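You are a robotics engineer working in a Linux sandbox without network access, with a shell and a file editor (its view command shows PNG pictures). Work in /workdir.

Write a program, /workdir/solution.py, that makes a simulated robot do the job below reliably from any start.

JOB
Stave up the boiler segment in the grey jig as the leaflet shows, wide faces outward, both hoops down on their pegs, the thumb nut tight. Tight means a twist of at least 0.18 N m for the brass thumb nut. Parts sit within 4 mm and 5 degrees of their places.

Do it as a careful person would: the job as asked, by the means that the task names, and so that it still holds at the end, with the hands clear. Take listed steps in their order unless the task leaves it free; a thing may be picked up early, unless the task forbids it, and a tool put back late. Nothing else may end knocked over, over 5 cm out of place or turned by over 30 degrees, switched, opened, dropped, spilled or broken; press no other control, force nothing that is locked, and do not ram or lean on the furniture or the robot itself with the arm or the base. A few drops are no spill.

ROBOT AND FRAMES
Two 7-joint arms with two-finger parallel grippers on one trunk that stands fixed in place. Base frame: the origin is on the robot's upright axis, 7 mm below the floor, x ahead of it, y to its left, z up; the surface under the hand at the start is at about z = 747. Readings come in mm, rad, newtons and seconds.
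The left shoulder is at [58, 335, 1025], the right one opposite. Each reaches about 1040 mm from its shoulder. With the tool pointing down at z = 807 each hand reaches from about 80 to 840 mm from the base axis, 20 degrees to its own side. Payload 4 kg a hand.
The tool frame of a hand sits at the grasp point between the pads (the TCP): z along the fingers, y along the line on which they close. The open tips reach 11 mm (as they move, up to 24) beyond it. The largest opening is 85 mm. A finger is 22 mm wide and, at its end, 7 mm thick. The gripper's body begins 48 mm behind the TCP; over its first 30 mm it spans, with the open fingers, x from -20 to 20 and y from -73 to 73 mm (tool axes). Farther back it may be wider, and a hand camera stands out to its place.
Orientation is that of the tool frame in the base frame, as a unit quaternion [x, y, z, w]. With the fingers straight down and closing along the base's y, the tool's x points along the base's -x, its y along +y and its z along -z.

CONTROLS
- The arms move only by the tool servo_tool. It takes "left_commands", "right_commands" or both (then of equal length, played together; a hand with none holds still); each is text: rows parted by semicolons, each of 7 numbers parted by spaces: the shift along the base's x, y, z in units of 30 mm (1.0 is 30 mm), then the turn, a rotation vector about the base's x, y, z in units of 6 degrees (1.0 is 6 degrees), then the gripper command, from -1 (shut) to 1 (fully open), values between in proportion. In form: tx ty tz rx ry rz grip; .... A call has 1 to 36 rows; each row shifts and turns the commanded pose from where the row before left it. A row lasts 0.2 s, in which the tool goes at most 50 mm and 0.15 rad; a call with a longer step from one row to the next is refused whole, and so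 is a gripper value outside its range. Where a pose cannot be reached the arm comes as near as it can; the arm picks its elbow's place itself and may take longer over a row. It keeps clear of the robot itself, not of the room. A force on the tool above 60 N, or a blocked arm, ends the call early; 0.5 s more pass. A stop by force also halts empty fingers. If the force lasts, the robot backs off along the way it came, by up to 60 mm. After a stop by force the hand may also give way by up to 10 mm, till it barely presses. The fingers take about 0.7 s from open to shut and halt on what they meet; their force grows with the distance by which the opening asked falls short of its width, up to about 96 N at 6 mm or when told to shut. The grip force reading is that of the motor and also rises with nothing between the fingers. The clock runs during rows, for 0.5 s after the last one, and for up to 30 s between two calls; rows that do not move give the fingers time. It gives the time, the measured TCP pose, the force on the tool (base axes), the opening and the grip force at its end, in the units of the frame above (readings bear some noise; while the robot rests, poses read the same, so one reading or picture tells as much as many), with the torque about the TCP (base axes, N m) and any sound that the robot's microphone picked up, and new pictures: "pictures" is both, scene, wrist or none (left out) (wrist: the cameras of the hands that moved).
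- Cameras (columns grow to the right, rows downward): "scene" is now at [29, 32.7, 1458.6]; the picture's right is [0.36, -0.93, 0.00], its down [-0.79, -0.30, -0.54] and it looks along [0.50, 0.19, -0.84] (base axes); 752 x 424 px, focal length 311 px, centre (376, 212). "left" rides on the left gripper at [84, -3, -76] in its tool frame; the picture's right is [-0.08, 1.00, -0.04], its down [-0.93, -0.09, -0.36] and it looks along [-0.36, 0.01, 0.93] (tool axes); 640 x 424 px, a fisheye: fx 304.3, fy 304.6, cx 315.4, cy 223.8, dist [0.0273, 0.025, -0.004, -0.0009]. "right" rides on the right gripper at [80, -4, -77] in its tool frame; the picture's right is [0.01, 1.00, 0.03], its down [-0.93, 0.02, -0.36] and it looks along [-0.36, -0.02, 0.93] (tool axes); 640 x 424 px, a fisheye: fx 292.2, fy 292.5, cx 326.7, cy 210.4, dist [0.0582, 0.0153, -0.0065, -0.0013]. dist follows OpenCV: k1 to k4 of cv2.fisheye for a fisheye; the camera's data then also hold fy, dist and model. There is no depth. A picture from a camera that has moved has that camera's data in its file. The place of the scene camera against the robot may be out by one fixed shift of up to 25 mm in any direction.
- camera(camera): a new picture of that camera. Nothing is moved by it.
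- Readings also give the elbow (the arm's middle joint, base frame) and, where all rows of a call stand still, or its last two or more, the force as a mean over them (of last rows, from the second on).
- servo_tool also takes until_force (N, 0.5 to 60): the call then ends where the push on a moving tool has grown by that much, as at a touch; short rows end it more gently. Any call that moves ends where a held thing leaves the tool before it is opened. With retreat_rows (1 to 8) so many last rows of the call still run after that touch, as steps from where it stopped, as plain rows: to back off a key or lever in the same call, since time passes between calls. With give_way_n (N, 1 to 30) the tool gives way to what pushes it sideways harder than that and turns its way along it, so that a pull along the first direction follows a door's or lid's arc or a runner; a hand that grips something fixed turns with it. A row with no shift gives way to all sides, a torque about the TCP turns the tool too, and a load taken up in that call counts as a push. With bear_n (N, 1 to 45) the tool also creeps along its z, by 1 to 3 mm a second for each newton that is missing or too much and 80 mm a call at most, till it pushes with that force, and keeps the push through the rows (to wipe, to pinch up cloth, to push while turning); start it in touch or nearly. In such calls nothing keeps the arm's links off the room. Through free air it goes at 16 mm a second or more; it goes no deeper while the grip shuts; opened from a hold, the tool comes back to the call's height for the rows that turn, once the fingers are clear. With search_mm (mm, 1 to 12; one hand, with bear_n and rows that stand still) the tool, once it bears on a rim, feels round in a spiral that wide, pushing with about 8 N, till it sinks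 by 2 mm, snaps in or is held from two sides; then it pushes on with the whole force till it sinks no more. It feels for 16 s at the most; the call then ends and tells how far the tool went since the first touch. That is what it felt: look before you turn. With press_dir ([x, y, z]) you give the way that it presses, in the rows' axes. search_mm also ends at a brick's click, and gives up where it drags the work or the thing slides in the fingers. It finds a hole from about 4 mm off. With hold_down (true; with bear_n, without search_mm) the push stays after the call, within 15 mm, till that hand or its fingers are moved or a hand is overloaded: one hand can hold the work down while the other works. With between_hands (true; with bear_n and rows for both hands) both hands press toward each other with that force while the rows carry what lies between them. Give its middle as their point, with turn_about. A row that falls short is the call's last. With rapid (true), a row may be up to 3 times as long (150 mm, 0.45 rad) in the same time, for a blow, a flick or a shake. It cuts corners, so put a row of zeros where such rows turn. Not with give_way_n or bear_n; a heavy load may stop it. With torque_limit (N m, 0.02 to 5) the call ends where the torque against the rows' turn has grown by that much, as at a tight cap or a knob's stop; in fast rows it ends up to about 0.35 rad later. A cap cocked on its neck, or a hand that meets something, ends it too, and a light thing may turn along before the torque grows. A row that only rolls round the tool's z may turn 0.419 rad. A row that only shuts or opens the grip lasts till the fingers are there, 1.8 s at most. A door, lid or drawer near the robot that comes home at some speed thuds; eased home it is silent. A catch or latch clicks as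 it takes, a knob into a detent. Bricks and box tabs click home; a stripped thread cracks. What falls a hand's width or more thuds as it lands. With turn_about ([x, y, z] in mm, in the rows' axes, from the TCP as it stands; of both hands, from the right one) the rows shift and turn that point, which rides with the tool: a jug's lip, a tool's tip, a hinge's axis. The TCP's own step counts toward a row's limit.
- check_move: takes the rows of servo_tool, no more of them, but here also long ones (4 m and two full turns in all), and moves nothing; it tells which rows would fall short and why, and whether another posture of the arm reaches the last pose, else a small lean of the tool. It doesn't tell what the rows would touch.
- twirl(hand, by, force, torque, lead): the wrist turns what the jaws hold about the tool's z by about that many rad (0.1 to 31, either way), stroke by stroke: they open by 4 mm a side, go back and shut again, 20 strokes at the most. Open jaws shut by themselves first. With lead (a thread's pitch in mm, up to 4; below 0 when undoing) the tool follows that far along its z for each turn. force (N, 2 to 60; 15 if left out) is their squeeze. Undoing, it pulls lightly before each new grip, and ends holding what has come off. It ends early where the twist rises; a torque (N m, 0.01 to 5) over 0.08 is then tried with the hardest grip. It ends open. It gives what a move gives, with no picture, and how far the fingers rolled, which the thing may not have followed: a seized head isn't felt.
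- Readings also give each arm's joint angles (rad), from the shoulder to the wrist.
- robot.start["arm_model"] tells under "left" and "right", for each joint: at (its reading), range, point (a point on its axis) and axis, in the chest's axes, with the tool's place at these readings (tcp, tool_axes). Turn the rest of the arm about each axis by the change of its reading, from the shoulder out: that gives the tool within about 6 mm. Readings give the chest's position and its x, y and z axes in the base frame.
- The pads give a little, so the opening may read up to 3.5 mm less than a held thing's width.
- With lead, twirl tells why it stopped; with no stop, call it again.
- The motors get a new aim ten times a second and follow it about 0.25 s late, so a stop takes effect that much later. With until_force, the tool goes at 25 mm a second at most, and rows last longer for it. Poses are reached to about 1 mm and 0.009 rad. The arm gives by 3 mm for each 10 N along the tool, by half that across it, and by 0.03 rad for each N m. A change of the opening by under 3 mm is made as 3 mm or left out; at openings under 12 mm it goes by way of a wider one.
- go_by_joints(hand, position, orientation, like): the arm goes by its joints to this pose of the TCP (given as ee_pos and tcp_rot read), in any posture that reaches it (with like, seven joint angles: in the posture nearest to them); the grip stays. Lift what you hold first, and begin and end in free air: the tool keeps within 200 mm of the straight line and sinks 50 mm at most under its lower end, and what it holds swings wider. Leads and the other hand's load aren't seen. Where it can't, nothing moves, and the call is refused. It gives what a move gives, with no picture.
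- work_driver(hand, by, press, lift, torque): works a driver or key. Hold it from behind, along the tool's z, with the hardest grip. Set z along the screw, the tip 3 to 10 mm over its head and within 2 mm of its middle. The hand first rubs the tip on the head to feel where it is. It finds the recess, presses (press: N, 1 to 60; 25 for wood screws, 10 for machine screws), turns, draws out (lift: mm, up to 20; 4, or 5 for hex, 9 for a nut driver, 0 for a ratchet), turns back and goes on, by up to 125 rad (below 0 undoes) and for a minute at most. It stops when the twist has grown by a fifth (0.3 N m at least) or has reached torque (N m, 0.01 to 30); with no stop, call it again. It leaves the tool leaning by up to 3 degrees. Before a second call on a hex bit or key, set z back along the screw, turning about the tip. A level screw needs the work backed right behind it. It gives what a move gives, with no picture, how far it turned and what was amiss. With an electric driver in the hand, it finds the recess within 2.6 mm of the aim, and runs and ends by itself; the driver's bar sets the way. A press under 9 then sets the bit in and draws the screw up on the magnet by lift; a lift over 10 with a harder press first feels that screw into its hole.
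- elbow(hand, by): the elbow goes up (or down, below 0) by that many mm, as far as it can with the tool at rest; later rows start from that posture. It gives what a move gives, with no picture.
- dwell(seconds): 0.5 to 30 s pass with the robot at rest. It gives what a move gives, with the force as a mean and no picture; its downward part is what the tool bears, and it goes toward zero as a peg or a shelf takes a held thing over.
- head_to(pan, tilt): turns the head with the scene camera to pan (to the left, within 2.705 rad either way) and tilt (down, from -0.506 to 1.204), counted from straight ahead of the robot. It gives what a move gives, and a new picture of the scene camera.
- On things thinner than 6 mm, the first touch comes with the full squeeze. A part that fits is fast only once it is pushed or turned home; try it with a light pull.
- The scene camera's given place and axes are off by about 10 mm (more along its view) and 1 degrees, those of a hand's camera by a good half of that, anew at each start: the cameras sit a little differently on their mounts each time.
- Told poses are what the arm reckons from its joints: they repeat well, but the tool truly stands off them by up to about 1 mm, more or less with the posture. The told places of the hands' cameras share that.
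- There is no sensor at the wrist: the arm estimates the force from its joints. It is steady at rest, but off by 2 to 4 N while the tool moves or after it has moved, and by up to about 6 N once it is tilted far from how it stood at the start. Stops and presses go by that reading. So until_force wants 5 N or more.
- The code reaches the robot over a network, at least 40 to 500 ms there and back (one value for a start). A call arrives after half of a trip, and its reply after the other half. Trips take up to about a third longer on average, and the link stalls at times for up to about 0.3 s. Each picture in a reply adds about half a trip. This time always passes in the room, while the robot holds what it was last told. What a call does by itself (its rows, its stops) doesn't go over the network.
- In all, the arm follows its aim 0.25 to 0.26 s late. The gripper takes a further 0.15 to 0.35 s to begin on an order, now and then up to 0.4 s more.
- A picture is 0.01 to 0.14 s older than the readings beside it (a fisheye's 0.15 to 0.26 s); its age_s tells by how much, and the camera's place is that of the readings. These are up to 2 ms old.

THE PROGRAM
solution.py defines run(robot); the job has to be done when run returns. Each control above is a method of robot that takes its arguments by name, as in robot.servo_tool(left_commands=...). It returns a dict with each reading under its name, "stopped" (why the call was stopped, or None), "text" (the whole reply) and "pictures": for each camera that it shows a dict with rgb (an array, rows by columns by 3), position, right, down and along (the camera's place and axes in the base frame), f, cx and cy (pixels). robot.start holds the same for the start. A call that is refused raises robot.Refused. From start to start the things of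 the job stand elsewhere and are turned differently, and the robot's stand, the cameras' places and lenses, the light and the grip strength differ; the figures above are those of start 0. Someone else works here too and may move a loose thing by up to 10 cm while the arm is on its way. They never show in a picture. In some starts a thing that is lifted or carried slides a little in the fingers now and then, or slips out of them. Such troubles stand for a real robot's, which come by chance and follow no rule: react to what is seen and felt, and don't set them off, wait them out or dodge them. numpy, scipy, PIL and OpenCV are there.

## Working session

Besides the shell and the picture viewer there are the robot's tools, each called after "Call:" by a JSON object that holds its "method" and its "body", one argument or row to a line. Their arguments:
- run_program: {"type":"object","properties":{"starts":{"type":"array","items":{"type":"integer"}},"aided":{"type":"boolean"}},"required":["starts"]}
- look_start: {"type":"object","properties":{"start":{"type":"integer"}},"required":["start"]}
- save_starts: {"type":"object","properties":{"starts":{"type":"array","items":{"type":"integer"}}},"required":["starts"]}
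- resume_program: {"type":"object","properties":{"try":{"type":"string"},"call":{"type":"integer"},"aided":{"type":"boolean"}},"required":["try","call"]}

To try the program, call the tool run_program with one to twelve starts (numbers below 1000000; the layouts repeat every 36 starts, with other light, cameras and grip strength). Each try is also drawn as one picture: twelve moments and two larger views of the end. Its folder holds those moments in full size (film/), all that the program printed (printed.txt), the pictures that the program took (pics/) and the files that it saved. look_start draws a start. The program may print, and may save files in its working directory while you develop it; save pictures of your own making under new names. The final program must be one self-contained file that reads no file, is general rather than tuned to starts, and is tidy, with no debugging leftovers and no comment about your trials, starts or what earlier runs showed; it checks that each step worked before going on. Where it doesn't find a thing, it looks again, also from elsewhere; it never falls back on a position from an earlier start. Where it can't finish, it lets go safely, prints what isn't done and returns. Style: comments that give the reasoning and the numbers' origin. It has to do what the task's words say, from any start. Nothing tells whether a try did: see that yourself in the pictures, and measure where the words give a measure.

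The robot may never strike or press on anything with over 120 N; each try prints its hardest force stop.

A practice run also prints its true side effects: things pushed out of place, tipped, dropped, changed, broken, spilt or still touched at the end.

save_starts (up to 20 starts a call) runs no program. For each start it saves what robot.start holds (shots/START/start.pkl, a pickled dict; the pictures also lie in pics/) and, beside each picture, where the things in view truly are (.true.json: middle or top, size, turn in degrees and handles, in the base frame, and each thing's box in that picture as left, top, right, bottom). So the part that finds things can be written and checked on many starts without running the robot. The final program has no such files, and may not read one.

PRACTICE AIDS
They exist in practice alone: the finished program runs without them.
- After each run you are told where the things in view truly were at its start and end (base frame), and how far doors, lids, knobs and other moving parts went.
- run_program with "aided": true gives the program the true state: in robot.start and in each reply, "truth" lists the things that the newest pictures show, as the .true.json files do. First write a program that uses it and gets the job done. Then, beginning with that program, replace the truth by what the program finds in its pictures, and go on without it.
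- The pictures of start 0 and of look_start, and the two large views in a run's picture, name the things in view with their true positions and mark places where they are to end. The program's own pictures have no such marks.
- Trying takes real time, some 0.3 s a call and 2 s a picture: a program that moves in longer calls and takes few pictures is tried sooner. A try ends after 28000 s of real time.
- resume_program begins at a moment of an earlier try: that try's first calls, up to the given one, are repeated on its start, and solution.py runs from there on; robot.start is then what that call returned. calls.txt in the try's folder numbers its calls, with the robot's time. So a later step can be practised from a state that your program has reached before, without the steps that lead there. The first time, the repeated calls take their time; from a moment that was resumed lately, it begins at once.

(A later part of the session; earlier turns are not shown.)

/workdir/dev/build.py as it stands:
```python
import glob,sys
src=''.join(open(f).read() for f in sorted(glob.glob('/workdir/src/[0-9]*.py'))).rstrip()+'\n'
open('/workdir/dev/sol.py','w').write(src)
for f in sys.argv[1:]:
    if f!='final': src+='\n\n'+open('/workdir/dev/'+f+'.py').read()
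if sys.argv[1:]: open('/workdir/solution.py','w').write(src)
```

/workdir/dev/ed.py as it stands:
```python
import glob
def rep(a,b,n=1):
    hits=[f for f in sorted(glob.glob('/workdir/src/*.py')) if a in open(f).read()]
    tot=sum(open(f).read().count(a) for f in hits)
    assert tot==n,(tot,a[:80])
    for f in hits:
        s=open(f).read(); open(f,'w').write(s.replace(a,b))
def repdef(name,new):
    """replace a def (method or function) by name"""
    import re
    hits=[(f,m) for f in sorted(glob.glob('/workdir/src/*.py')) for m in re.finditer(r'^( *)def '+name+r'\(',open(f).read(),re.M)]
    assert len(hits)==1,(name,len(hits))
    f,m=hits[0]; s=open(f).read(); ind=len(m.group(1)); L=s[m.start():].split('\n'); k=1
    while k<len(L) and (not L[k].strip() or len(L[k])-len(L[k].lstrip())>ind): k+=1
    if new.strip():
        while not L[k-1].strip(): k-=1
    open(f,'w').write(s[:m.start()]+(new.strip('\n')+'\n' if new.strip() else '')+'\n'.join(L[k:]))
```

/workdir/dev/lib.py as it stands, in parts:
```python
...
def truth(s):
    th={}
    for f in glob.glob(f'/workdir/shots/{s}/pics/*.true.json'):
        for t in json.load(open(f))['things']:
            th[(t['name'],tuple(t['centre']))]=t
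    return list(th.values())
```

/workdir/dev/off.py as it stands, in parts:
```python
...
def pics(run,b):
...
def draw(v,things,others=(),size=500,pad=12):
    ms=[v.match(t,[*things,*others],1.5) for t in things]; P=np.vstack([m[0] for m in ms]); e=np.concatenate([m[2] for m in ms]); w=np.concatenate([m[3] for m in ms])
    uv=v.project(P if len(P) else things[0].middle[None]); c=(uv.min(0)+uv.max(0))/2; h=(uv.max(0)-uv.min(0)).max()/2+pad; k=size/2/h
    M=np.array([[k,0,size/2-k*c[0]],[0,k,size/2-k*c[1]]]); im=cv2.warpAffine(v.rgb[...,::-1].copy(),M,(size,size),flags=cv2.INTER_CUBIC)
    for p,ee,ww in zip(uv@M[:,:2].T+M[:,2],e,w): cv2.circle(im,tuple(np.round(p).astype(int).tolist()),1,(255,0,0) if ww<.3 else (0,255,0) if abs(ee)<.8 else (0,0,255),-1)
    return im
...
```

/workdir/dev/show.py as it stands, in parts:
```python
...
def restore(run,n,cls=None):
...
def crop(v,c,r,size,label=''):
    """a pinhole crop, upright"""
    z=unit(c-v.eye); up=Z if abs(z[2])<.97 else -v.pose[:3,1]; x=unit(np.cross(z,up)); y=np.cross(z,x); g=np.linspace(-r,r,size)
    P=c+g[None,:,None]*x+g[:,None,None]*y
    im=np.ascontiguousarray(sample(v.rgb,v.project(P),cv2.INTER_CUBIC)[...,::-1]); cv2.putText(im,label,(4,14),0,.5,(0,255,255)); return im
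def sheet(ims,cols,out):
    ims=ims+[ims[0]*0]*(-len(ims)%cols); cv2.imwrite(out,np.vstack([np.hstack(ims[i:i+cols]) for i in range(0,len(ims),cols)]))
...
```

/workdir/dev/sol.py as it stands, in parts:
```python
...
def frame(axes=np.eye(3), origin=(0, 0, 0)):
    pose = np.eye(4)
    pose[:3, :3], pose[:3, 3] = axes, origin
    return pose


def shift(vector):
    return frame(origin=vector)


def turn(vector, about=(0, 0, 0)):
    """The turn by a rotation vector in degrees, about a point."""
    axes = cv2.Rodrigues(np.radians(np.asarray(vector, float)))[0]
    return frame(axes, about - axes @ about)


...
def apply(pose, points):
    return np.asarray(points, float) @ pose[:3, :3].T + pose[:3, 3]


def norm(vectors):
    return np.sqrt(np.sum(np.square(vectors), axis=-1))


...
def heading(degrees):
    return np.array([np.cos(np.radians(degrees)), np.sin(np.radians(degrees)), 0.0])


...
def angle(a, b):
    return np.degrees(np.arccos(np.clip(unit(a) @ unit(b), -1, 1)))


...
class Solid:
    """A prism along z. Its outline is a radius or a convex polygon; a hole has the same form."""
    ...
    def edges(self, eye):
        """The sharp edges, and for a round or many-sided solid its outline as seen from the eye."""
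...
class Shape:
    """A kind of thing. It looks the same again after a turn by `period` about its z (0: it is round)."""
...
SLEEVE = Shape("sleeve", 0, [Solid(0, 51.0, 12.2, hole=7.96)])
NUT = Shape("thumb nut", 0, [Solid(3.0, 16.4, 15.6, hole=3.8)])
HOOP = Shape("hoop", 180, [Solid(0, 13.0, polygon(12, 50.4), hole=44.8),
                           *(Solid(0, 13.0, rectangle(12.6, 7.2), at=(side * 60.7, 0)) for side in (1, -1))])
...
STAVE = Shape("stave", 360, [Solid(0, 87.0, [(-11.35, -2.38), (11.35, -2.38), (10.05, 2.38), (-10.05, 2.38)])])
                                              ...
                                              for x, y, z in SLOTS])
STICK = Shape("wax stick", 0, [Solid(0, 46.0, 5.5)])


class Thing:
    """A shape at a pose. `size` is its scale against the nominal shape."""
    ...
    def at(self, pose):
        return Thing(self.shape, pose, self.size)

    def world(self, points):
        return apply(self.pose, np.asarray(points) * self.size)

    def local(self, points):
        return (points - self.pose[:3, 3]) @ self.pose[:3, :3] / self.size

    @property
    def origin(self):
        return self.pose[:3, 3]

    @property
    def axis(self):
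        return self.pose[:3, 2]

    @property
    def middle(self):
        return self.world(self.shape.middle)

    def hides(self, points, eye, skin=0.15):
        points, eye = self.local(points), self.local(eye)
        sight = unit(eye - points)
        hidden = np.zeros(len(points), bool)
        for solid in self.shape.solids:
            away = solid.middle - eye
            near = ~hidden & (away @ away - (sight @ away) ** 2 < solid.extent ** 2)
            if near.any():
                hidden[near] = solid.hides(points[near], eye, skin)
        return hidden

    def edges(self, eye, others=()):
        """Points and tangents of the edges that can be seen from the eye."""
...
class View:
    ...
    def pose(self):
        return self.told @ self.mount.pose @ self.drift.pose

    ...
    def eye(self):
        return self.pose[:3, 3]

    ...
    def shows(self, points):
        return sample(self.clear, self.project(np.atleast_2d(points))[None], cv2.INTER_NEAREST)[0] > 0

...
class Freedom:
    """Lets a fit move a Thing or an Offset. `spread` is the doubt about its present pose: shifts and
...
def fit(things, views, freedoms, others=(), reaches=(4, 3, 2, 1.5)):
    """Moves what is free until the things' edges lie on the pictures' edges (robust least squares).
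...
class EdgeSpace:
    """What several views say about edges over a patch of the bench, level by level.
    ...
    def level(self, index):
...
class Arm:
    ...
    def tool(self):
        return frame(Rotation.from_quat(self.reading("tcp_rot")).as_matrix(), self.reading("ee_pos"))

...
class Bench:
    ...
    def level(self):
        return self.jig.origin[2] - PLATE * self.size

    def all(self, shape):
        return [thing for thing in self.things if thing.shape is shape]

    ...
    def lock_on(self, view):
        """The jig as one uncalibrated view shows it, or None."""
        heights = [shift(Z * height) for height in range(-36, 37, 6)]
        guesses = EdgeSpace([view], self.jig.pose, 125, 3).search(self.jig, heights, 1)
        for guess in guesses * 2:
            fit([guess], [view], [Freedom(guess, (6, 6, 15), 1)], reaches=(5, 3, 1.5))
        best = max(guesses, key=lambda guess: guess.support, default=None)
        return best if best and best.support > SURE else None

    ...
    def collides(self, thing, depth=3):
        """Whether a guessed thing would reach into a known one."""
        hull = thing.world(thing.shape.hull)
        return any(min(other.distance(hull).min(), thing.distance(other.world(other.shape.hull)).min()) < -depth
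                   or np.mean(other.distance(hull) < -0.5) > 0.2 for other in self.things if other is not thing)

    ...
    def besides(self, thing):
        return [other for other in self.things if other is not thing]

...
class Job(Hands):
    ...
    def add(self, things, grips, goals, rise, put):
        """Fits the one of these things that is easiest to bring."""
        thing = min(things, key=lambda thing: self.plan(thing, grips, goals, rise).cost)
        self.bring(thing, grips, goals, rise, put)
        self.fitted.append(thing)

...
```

View /tmp/a.png

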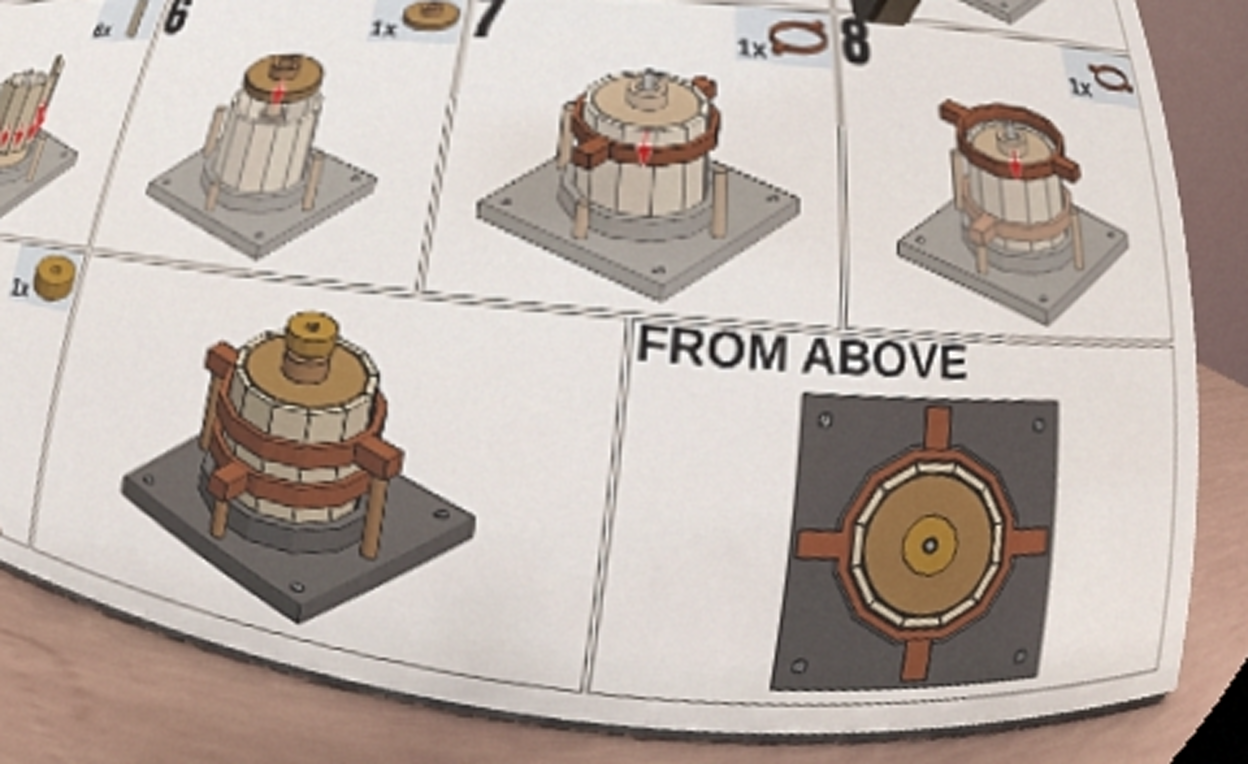

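```bash
cd /workdir/dev; grep -n -B1 "inhand hoop" ../runs/013_start7/log.txt | cut -c1-120; cat > /tmp/t.py <<'E'
from show import *
ims=[]
run='013_start7'
for n in (313,332,356):
    b=restore(run,n); P=pics(run,b); n=min(P,key=lambda m:abs(m-n)); b=restore(run,n); v=pics(run,b)[n]()
    a=[a for a in b.arms if a.load][0]; ims.append(draw(v,[a.load.at(v.tool@a.held)],b.things,400))
ims.append(ims[0]*0)
for run,n0 in (('013_start7',374),('013_start4',158)):
    b=restore(run,n0); P=pics(run,b)
    for n in sorted(P)[-4:]:
        v=P[n]()
        ims.append(cv2.resize(v.rgb[:,108:532,::-1],(400,400)) if n0>200 else crop(v,np.array([697,-30,760.]),90,400))
sheet(ims,4,'/tmp/a.png')
E
PYTHONPATH=. python3 /tmp/t.py
```

```text
477-#314 586.1 r camer measure_load/view [573.7, 73.4, 889.5] F [0.5, 2.3, 1.3] w 15.5 80.8 j [0.6, 1.0, -0.6, 0.9, 0.6,
478:  inhand hoop 0.82 0.36 [0.7, 0.6, 0.8, -0.0, 0.0, -0.1]
--
505-#333 647.1 l camer measure_load/view [584.2, -157.4, 789.3] F [1.6, 0.1, 1.5] w 6.8 79.9 j [0.4, 1.1, -0.3, 1.1, -0.
506:  inhand hoop 0.0 0.32 [-0.9, -0.1, 1.6, 0.1, 0.1, 0.0]
--
537-#356 698.3 r camer measure_load/view [587.7, -20.3, 887.0] F [0.7, 2.2, 1.4] w 15.5 80.8 j [0.4, 0.9, -0.2, 1.1, 0.2
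538:  inhand hoop 0.5 0.6 [0.4, 0.2, 0.1, 0.0, -0.0, -0.0]Traceback (most recent call last):
  File "/tmp/t.py", line 1, in <module>
    from show import *
  File "/workdir/dev/show.py", line 2, in <module>
    from off import *
  File "/workdir/dev/off.py", line 1, in <module>
    from sol import *
  File "/workdir/dev/sol.py", line 11, in <module>
    import cv2
ModuleNotFoundError: No module named 'cv2'
```

View /tmp/a.png

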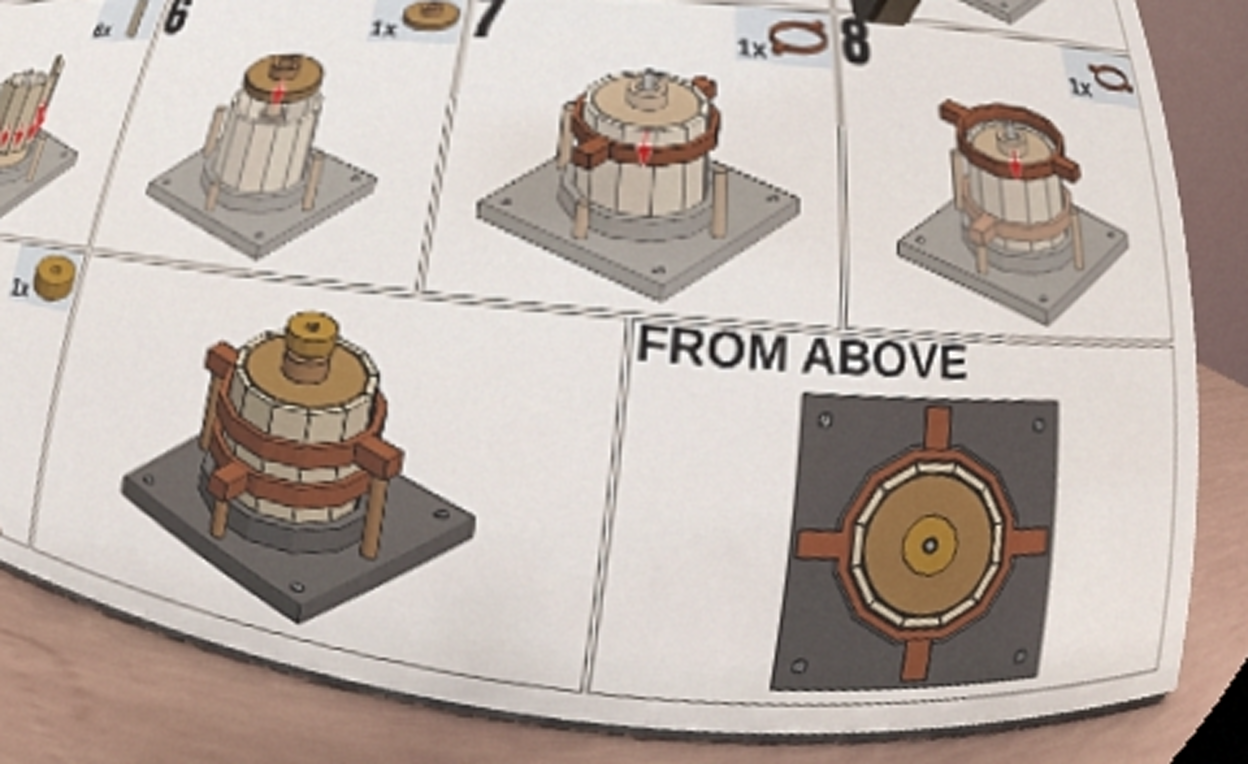

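```bash
cd /workdir/dev; python3 - < /tmp/t.py
```

```text
(no output)
```

View /tmp/a.png

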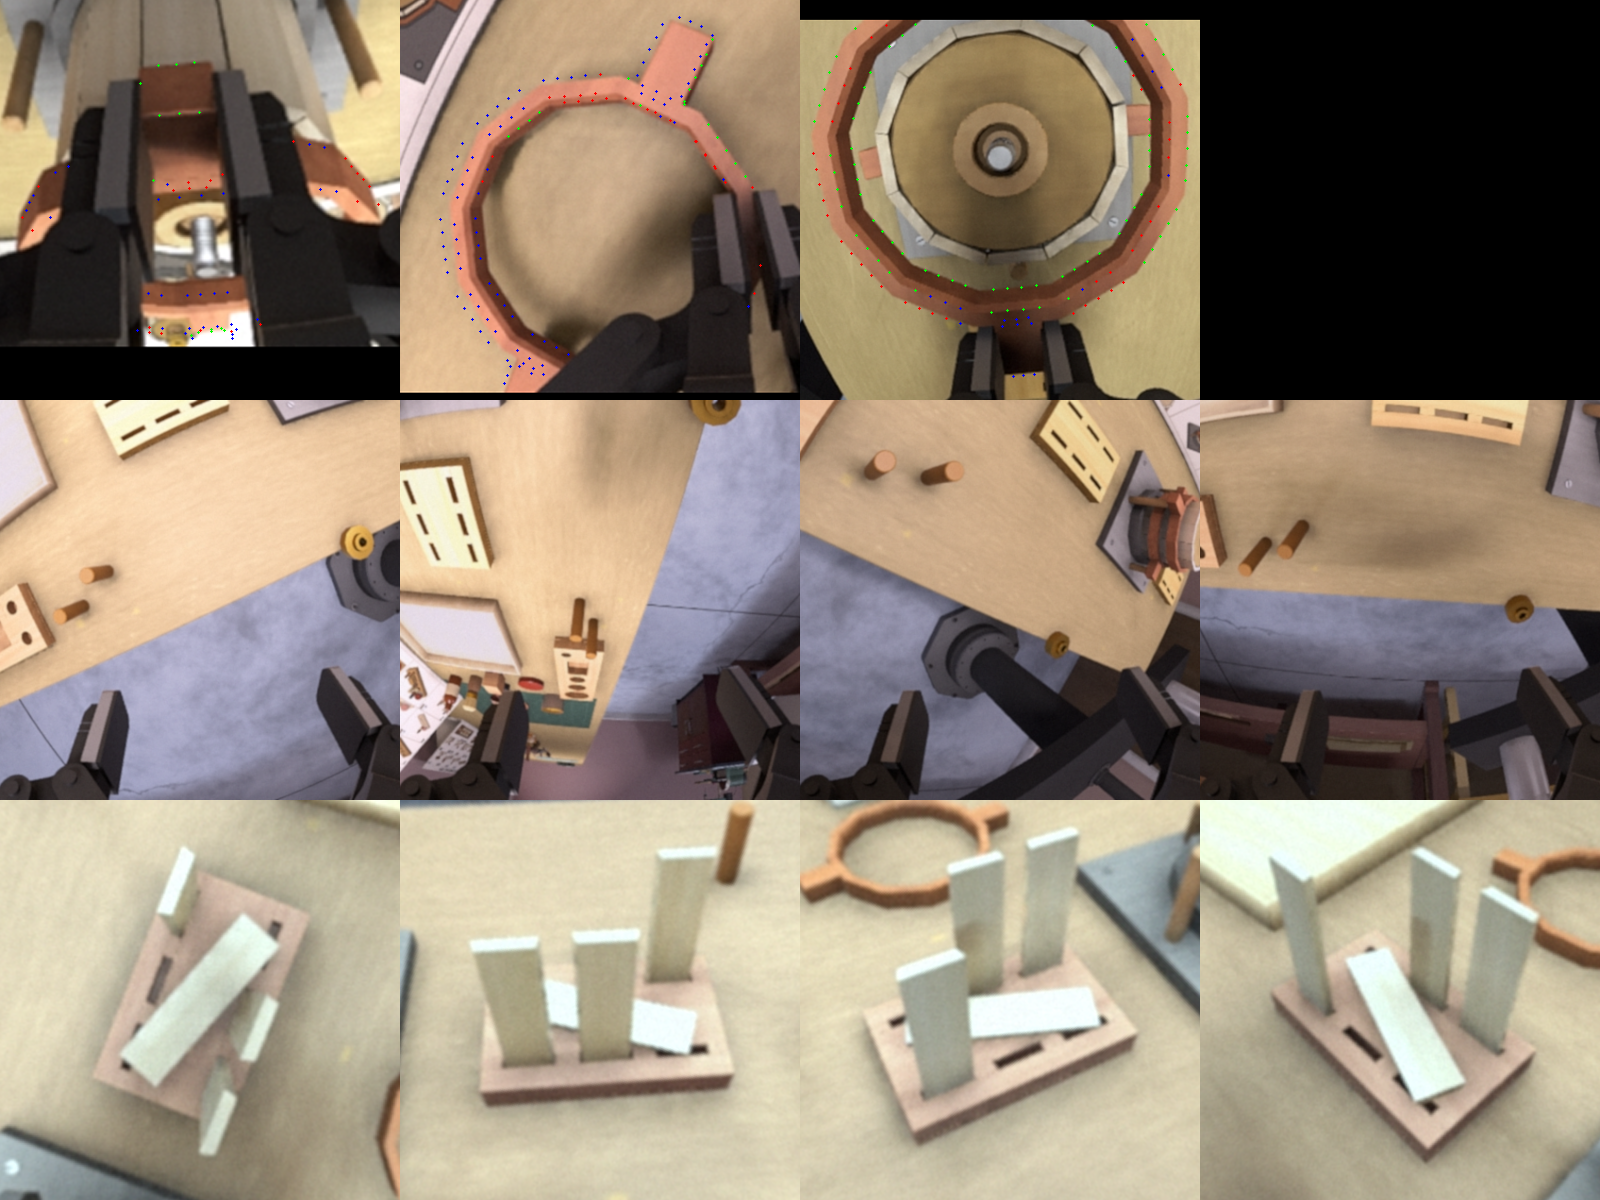

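```bash
cd /workdir/dev; cat > /tmp/t.py <<'E'
from show import *
ims=[]
for run,ns in (('013_start7',(369,)),('013_start1',(321,)),('013_start2',(329,)),('013_start5',(348,))):
    for n in ns:
        b=restore(run,n); P=pics(run,b); n=min(P,key=lambda m:abs(m-n)); b=restore(run,n); v=pics(run,b)[n]()
        ims.append(crop(v,b.all(NUT)[0].middle,26,300,f'{run} {n}'))
for run in ('013_start1','013_start2'):
    b=restore(run,999); P=pics(run,b); ims.append(crop(P[max(P)](),b.all(NUT)[0].middle,26,300,'end'))
run='013_start7'; b=restore(run,999); P=pics(run,b)
for n in sorted(P)[-4::3]: ims.append(crop(P[n](),np.array([501,215,752.]),26,300,'fallen'))
sheet(ims,4,'/tmp/a.png')
from lib import truth
for k in range(36):
    for t in truth(k):
        if 'nut' in t['name']: print(k,t['size'],t['foot_top_z'],t['tilt'],end='; ')
E
python3 - < /tmp/t.py; grep -h "park" ../runs/013_start[1257]/log.txt | cut -c1-150 | head -12
```

```text
#1 8.8 r servo travel/park [312.5, -407.0, 1065.4] F [-1.3, -0.3, -0.7] w 85.2 0.1 j [-0.4, -0.1, -0.0, 1.9, -0.0, 1.4, -1.1]
#2 10.2 r servo travel/park [309.2, -414.2, 1065.5] F [-0.2, 0.1, -1.7] w 85.2 0.1 j [-0.4, -0.1, -0.0, 1.9, -0.0, 1.4, -1.2]
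#13 33.4 l servo travel/park [309.5, 415.9, 1064.6] F [1.0, 0.3, 0.4] w 85.2 0.0 j [0.3, -0.1, 0.6, 1.9, 0.1, 1.4, -1.3]
#28 70.5 r servo travel/park [307.7, -415.2, 1065.0] F [-0.5, 0.2, 0.0] w 85.2 0.0 j [-1.2, -0.1, -0.7, 1.9, -0.1, 1.4, -1.1]
#291 582.8 l servo travel/park [309.9, 414.1, 1062.7] F [0.7, 1.3, 0.2] w 40.8 0.1 j [-0.1, -0.1, 0.2, 1.9, 0.0, 1.3, -1.3]
#336 836.3 r servo put_nut/park [307.8, -415.4, 1064.5] F [-1.4, 0.7, -1.3] w 47.3 0.0 j [0.4, -0.2, 0.6, 1.9, 0.1, 1.4, -1.4]
#1 8.5 r servo travel/park [311.1, -408.1, 1066.1] F [1.0, 1.5, -0.2] w 85.3 0.1 j [-0.1, -0.1, 0.2, 1.9, 0.0, 1.4, -1.2]
#2 9.6 r servo travel/park [309.9, -416.0, 1063.6] F [1.0, 0.6, -0.5] w 85.3 0.0 j [-0.1, -0.1, 0.2, 1.9, 0.0, 1.3, -1.3]
#13 29.0 l servo travel/park [309.7, 415.2, 1064.5] F [0.3, -0.1, 1.0] w 85.3 0.1 j [0.6, -0.2, 0.8, 1.9, 0.1, 1.4, -1.4]
#28 61.6 r servo travel/park [308.1, -416.8, 1064.6] F [1.7, 2.4, -0.8] w 85.3 0.0 j [-0.5, -0.1, -0.1, 1.9, -0.0, 1.3, -1.2]
#344 781.4 l servo put_nut/park [309.0, 414.3, 1064.3] F [1.0, 0.3, 0.4] w 48.7 0.0 j [0.2, -0.1, 0.5, 1.9, 0.1, 1.3, -1.3]
#1 8.7 r servo travel/park [312.2, -405.4, 1065.9] F [0.2, 0.6, 1.1] w 85.2 0.0 j [-0.1, -0.1, 0.2, 1.9, 0.0, 1.4, -1.2]
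```

View /tmp/a.png

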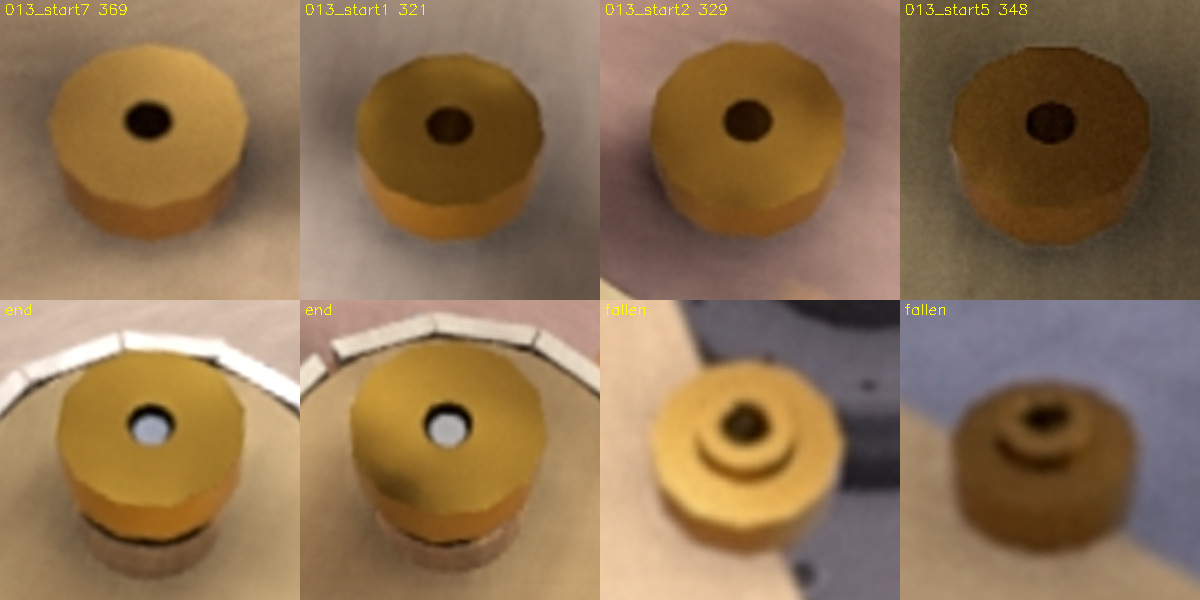

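```bash
cd /workdir/dev; cat > /tmp/t.py <<'E'
from show import *
run='013_start7'; b=restore(run,999); P=pics(run,b); vs=[P[n]() for n in sorted(P)[-4:]]
body=Thing(NUT,shift((501,215,b.level+17))@turn(X*180),b.size)
for r in ((6,4,3),(2,1.5)): fit([body],vs,[Freedom(body,3,0,size=.02)],reaches=r)
print(body.support,body.size,b.size,body.origin-[0,0,b.level])
for h in (3,4,5,6):
  for r in (7.5,8,8.5):
    s=Thing(Shape('s',0,[Solid(3-h,3,r,hole=3.8)]),body.pose.copy(),body.size); fit([s],vs,[Freedom(s,.01,0)],[body],reaches=(2,1.5)); print(h,r,round(s.support,2),end='; ')
# upright nuts in the survey views
for run in ('013_start1','013_start2','013_start5','013_start7','011_start21'):
    b=restore(run,0); P=pics(run,b); vs=[P[n]() for n in sorted(P)[:14]]; n0=b.all(NUT)[0]; vs=[v for v in vs if v.shows(n0.middle)[0]]
    o=[]
    for lo,hi in ((3,16.4),(3.5,17),(4,17.5),(4,17),(5,18),(2,16)):
        t=Thing(Shape('n',0,[Solid(lo,hi,15.6,hole=3.8)]),n0.pose.copy(),b.size); t.pose[2,3]=b.level; fit([t],vs,[Freedom(t,(1,1,0),0)],b.besides(n0)); o.append(round(t.support,2))
    print('\n',run,round(b.size,3),len(vs),np.array(o),end='')
E
python3 - < /tmp/t.py; grep -h "put_nut" ../runs/013_start[125]/log.txt | sed 's/ j \[[^]]*\]//' | cut -c1-110 | head -24
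```

```text
0.6653120974276928 1.008359272722453 1.0377324533728156 [501.11 214.3   16.27]
3 7.5 0.46; 3 8 0.51; 3 8.5 0.45; 4 7.5 0.54; 4 8 0.59; 4 8.5 0.59; 5 7.5 0.5; 5 8 0.61; 5 8.5 0.65; 6 7.5 0.45; 6 8 0.54; 6 8.5 0.58; 
 013_start1 1.002 12 [0.75 0.78 0.77 0.8  0.79 0.73]
 013_start2 1.036 8 [0.67 0.72 0.73 0.72 0.73 0.65]
 013_start5 1.056 7 [0.82 0.81 0.83 0.85 0.84 0.81]
 013_start7 1.038 9 [0.82 0.77 0.7  0.79 0.67 0.84]
 011_start21 0.992 10 [0.76 0.77 0.75 0.82 0.75 0.73]#328 656.2 r servo put_nut/carry [578.4, 52.3, 905.9] F [-0.7, 0.3, -0.1] w 31.9 35.7
#329 658.4 r servo put_nut/carry [577.7, 52.3, 895.1] F [-2.8, -2.2, 0.1] w 31.9 36.4
#330 664.0 r servo put_nut/feel_in [577.5, 52.1, 894.9] F [-1.0, -0.6, -0.2] w 31.9 36.0 the right tool went s
#331 727.5 r twirl bring/put_nut [577.3, 52.3, 890.9] F [-0.4, 1.4, -1.8] w 48.0 0.0 fingers rolled: 14.835 st
#332 787.8 r twirl bring/put_nut [577.4, 52.6, 889.2] F [-1.6, -1.6, 0.1] w 47.3 0.0 fingers rolled: 12.915 st
#333 829.6 r twirl bring/put_nut [577.5, 52.2, 888.0] F [-1.4, 0.0, -0.9] w 47.3 0.0 fingers rolled: 5.62 stro
#334 831.6 r servo bring/put_nut [577.2, 52.0, 933.1] F [-0.5, 0.5, -2.2] w 47.3 0.0
#335 831.6 r camer put_nut/view [577.2, 52.0, 933.1] F [-0.5, 0.5, -2.2] w 47.3 0.0
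#336 836.3 r servo put_nut/park [307.8, -415.4, 1064.5] F [-1.4, 0.7, -1.3] w 47.3 0.0
#336 588.8 l servo put_nut/carry [607.2, 18.3, 895.6] F [0.0, 0.8, 2.3] w 32.3 77.6
#337 590.9 l servo put_nut/carry [607.8, 18.3, 883.7] F [1.3, 1.7, 5.5] w 32.3 78.0
#338 608.1 l servo put_nut/feel_in [607.8, 18.4, 883.6] F [2.3, 0.4, 10.2] w 31.9 77.5 the left tool went sinc
#339 673.8 l twirl bring/put_nut [608.0, 18.1, 881.6] F [2.2, 0.7, 0.6] w 48.3 0.0 fingers rolled: 16.406 stro
#340 736.4 l twirl bring/put_nut [608.0, 18.1, 879.4] F [1.5, -1.6, 0.9] w 48.3 0.1 fingers rolled: 12.392 str
#341 775.5 l twirl bring/put_nut [608.3, 18.1, 879.3] F [-1.8, 1.1, 1.3] w 48.7 0.0 fingers rolled: 3.822 stro
#342 777.4 l servo bring/put_nut [607.4, 18.5, 924.4] F [2.2, -1.2, -0.8] w 48.7 0.1
#343 777.4 l camer put_nut/view [607.4, 18.5, 924.4] F [2.2, -1.2, -0.8] w 48.7 0.1
#344 781.4 l servo put_nut/park [309.0, 414.3, 1064.3] F [1.0, 0.3, 0.4] w 48.7 0.0
#355 672.9 r servo put_nut/carry [582.7, 60.0, 898.3] F [-0.7, -1.4, -0.2] w 33.2 71.3 stops so far: 1, the ha
#356 675.3 r servo put_nut/carry [581.5, 60.6, 886.3] F [-0.8, -0.6, 1.0] w 33.2 72.0 stops so far: 1, the har
#357 692.6 r servo put_nut/feel_in [581.3, 61.0, 885.1] F [2.6, 3.1, 6.4] w 32.8 71.5 the right tool went sinc
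#358 757.1 r twirl bring/put_nut [582.3, 60.3, 883.6] F [-0.4, 0.1, -1.0] w 48.5 0.1 stops so far: 1, the hard
#359 819.0 r twirl bring/put_nut [583.1, 60.4, 881.1] F [-1.2, -0.2, 0.1] w 48.5 0.1 stops so far: 1, the hard
#360 873.9 r twirl bring/put_nut [583.0, 60.1, 880.8] F [-0.9, 1.0, 0.1] w 48.8 0.0 stops so far: 1, the harde
```

```bash
cd /workdir/dev; cat > /tmp/e.py <<'E'
from ed import *
rep('NUT = Shape("thumb nut", 0, [Solid(3.0, 16.4, 15.6, hole=3.8)])','NUT = Shape("thumb nut", 0, [Solid(0, 4.0, 8.3, hole=3.8), Solid(4.0, 17.1, 15.6, hole=3.8)])')
rep('''STICK = Shape("wax stick", 0, [Solid(0, 46.0, 5.5)])
''','''STICK = Shape("wax stick", 0, [Solid(0, 46.0, 5.5)])
# These are the same with either end up.
REVERSIBLE = (SLEEVE, HOOP, STAVE)
''')
rep('''    def hides(self, points, eye, skin=0.15):''','''    @property
    def hull(self):
        return self.world(self.shape.hull)

    @property
    def end_for_end(self):
        return turn(Y * 180, self.shape.middle * self.size)

    def resting(self, attitude):
        """The pose with these axes in which the thing's middle is over the origin and it touches z = 0."""
        turned = self.at(frame(attitude[:3, :3]))
        return shift(-np.r_[turned.middle[:2], turned.hull[:, 2].min()]) @ turned.pose

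    def hides(self, points, eye, skin=0.15):''')
repdef('scores','''
    def scores(self, thing, heights):
        """How well the thing, posed over the patch's origin, fits when shifted to each height and cell."""
        eyes = [thing.middle + 300 * Z + 130 * heading(way) for way in (30, 150, 270)]
        points, tangents = (np.vstack(part) for part in zip(*(thing.edges(eye) for eye in eyes)))
        forms = tangents[:, self.PAIRS[0]] * tangents[:, self.PAIRS[1]] * (1, 1, 1, 2, 2, 2)
        cells, owner = np.unique(np.rint(points / self.cell).astype(int), axis=0, return_inverse=True)
        weights = np.zeros((len(cells), 6), np.float32)
        # From above an upright edge is seen much shortened, and counts that much less.
        np.add.at(weights, owner.ravel(), forms / np.sum(1 - 0.75 * tangents[:, 2] ** 2))
        rim = np.abs(cells[:, :2]).max()
        rows, columns = len(self.ys) - 2 * rim, len(self.xs) - 2 * rim
        for height in heights:
            raised = cells + (rim, rim, round(height / self.cell))
            yield np.pad(sum(self.level(z)[y:y + rows, x:x + columns] @ weight
                             for (x, y, z), weight in zip(raised, weights)), rim)
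''')
repdef('search','''
    def search(self, thing, poses, count, heights=(0,)):
        """The best few unlike places for the thing in any of these poses, as new things with their score."""
        found = []
        for pose in poses:
            for height, scores in zip(heights, self.scores(thing.at(pose), heights)):
                peaks = np.argwhere((scores == cv2.dilate(scores, np.ones((9, 9)))) & (scores > 0.05))
                for row, column in peaks[np.argsort(-scores[tuple(peaks.T)])[:min(count, 6)]]:
                    found.append(thing.at(self.patch @ shift((self.xs[column], self.ys[row], height)) @ pose))
                    found[-1].support = scores[row, column]
        best = []
        for guess in sorted(found, key=lambda guess: -guess.support):
            if len(best) < count and all(norm(guess.middle - other.middle) > 4 * self.cell
                                         or angle(guess.axis, other.axis) > 20 for other in best):
                best.append(guess)
        return best
''')
rep('''        heights = [shift(Z * height) for height in range(-36, 37, 6)]
        guesses = EdgeSpace([view], self.jig.pose, 125, 3).search(self.jig, heights, 1)
''','''        guesses = EdgeSpace([view], self.jig.pose, 125, 3).search(self.jig, [np.eye(4)], 1, range(-36, 37, 6))
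''')
E
python3 - < /tmp/e.py; python3 build.py; cat > /tmp/t.py <<'E'
from show import *
def tumbled(thing):
    shape=thing.shape; step=7.5 if shape is STAVE else 10 if shape is not NUT else 15
    spins={STAVE:(0,45,90,135),HOOP:range(0,180,10)}.get(shape,[0])
    out=[]
    for tilt in np.arange(0,(90 if shape in REVERSIBLE else 180)+1,step):
        n=max(1+10*(shape is STAVE),round(360/step*np.sin(np.radians(tilt))))
        out+=[thing.resting(turn(Z*way)@turn(Y*tilt)@turn(Z*spin)) for way in np.arange(n)*360/n for spin in spins]
    return out
for run,shape,pl,tr in (('013_start4',STAVE,(-206,3),(697,-30,747)),('013_start7',NUT,(-130,-152),(501,214,751))):
    b=restore(run,999); P=pics(run,b); vs=[P[n]() for n in sorted(P)[-4:]]; old=[P[n]() for n in sorted(P)[:14]]
    t=Thing(shape,np.eye(4),b.size); t0=time.time(); poses=tumbled(t); place=apply(b.top,(*pl,0))
    sp=EdgeSpace(vs,shift(place),170,3)
    G=sp.search(t,poses,24,(0,13.5,25)); print(len(poses),time.time()-t0)
    for g in G:
        s=g.support
        for _ in range(2): fit([g],vs,[Freedom(g,3,(8,8,8))],b.things)
        o=g.at(g.pose); ov=sorted([v for v in old if v.shows(g.middle)[0]],key=lambda v:norm(v.eye-g.middle))[:4]
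        if ov: fit([o],ov,[Freedom(o,.5,1)],b.things,(2,1.5))
        print(round(float(s),2),round(g.support,2),round(o.support,2),b.collides(g),(g.middle-tr).round(1),g.pose[2,:3])
    print(time.time()-t0)
E
python3 - < /tmp/t.py
```

```text
1620 5.198378562927246
0.6 0.44 0.17 True [-114.1  -77.4   40.3] [-0.02  0.06  1.  ]
0.58 0.55 0.19 True [ -86.8 -129.8   41. ] [-0.16  0.01  0.99]
0.55 0.46 0.47 False [128.1  22.1  -6.9] [-1. -0.  0.]
0.55 0.32 0.31 False [162.6 -19.3   5.8] [-0.74  0.59  0.33]
0.54 0.4 0.28 False [136.8   6.2   6.8] [-0.73  0.67  0.17]
0.54 0.49 0.13 False [-83.2 -43.3  -6.8] [-1.   -0.01  0.02]
0.54 0.76 0.86 True [13.5 39.7 30.5] [-0.01 -0.01  1.  ]
0.53 0.52 0.3 False [-52.9 -82.1  -6.8] [-0.99  0.13  0.01]
0.52 0.34 0.34 False [147.8  -0.2  -2.8] [-0.99  0.06  0.13]
0.51 0.46 0.4 False [130.7  19.9  -8.6] [-1.   -0.    0.01]
0.51 0.18 0.07 False [ 157.5 -145.4   30.2] [-0.17  0.2   0.96]
0.51 0.67 0.72 True [-12.3 -37.3  30.9] [-0. -0.  1.]
0.5 0.62 0.44 True [ 14.8 -17.5  29.4] [0.   0.01 1.  ]
0.5 0.24 0.21 False [-34.5  24.6  -7.1] [-0.97 -0.02  0.26]
0.5 0.31 0.23 True [ -85.3 -127.6   38.9] [-0.48 -0.01  0.88]
0.49 0.38 0.2 False [-82.6 -43.2  -4.7] [-1.   -0.   -0.04]
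0.49 0.3 0.2 True [ -80.2 -135.3   26.6] [-0.5   0.3   0.81]
0.49 0.27 0.29 False [125.8  17.6   4.8] [-0.99  0.09  0.13]
0.49 0.42 0.11 True [ -84.2 -111.1   40.5] [-0.01  0.08  1.  ]
0.48 0.33 0.12 False [ 154.8 -151.9   50. ] [-0.1  -0.07  0.99]
0.48 0.4 0.39 False [112.8  40.   -7.8] [-1.   -0.01 -0.  ]
0.48 0.38 0.36 False [-51.8 -83.   -5.7] [-0.99 -0.14 -0.03]
0.48 0.23 0.07 False [ 155.6 -150.7   39.5] [0.04 0.   1.  ]
0.48 0.42 0.24 False [-35.6  19.2 -12.9] [-1.   -0.01  0.  ]
6.885801076889038
184 0.9921584129333496
0.49 0.83 0.58 True [ 135.2 -141.7   -0.2] [-0.69 -0.06  0.72]
0.48 0.67 0.33 True [ 131.1 -144.9    3.8] [-0.62 -0.04 -0.78]
0.47 0.31 0.15 True [241.9 -47.    8.2] [-0.98 -0.05 -0.21]
0.47 0.49 0.16 True [ 141.  -127.8   24.9] [-0.78 -0.03 -0.62]
0.47 0.5 0.08 False [-0.6 -0.8 -3.3] [-0.16 -0.07  0.98]
0.46 0.34 0.14 True [ 141.9 -127.8   18.2] [-0.78 -0.06  0.62]
0.46 0.47 0.15 True [243.  -39.7  16.7] [-0.71 -0.04  0.7 ]
0.45 0.4 0.24 True [ 132.1 -139.3   29.4] [-0.77 -0.03  0.64]
0.45 0.24 0.14 True [244.8 -32.3  16. ] [-0.97 -0.05 -0.22]
0.45 0.39 0.07 True [ 111.8 -139.8   31.2] [-0.89 -0.1   0.44]
0.45 0.65 0.18 True [245.  -55.8   5.1] [-0.71 -0.04  0.7 ]
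0.45 0.63 0.13 True [227.  -82.8   2.7] [-0.72 -0.03  0.7 ]
0.44 0.6 0.08 False [-0.4  0.2 -1.3] [-0.    0.02 -1.  ]
0.44 0.5 0.2 True [ 101.9 -143.5   30.2] [-0.9   0.04 -0.44]
0.44 0.22 0.06 True [222.8 -55.7  18. ] [-0.97 -0.06 -0.22]
0.43 0.34 0.06 True [ 122.8 -132.3    9.3] [-0.82  0.04  0.57]
0.43 0.34 0.14 True [ 139.3 -122.    30.7] [-0.72  0.01 -0.69]
0.43 0.23 0.09 True [ 141.2 -128.2   19.9] [-0.84  0.01  0.54]
0.43 0.34 0.11 True [ 122.4 -136.7   32.1] [-0.81  0.   -0.58]
0.42 0.24 0.11 False [ 145.9 -116.7   32.9] [-0.79 -0.04  0.61]
0.42 0.31 0.25 True [224.2 -74.7   5.5] [-0.97 -0.07 -0.22]
0.41 0.38 0.23 True [206.5 -22.2   2.7] [-0.83  0.01 -0.55]
0.41 0.32 0.16 False [236.9 -28.5  29. ] [-0.72 -0.05  0.69]
0.41 0.33 0.17 True [226.4   7.1   7.5] [-0.87 -0.01 -0.5 ]
2.739955425262451
```

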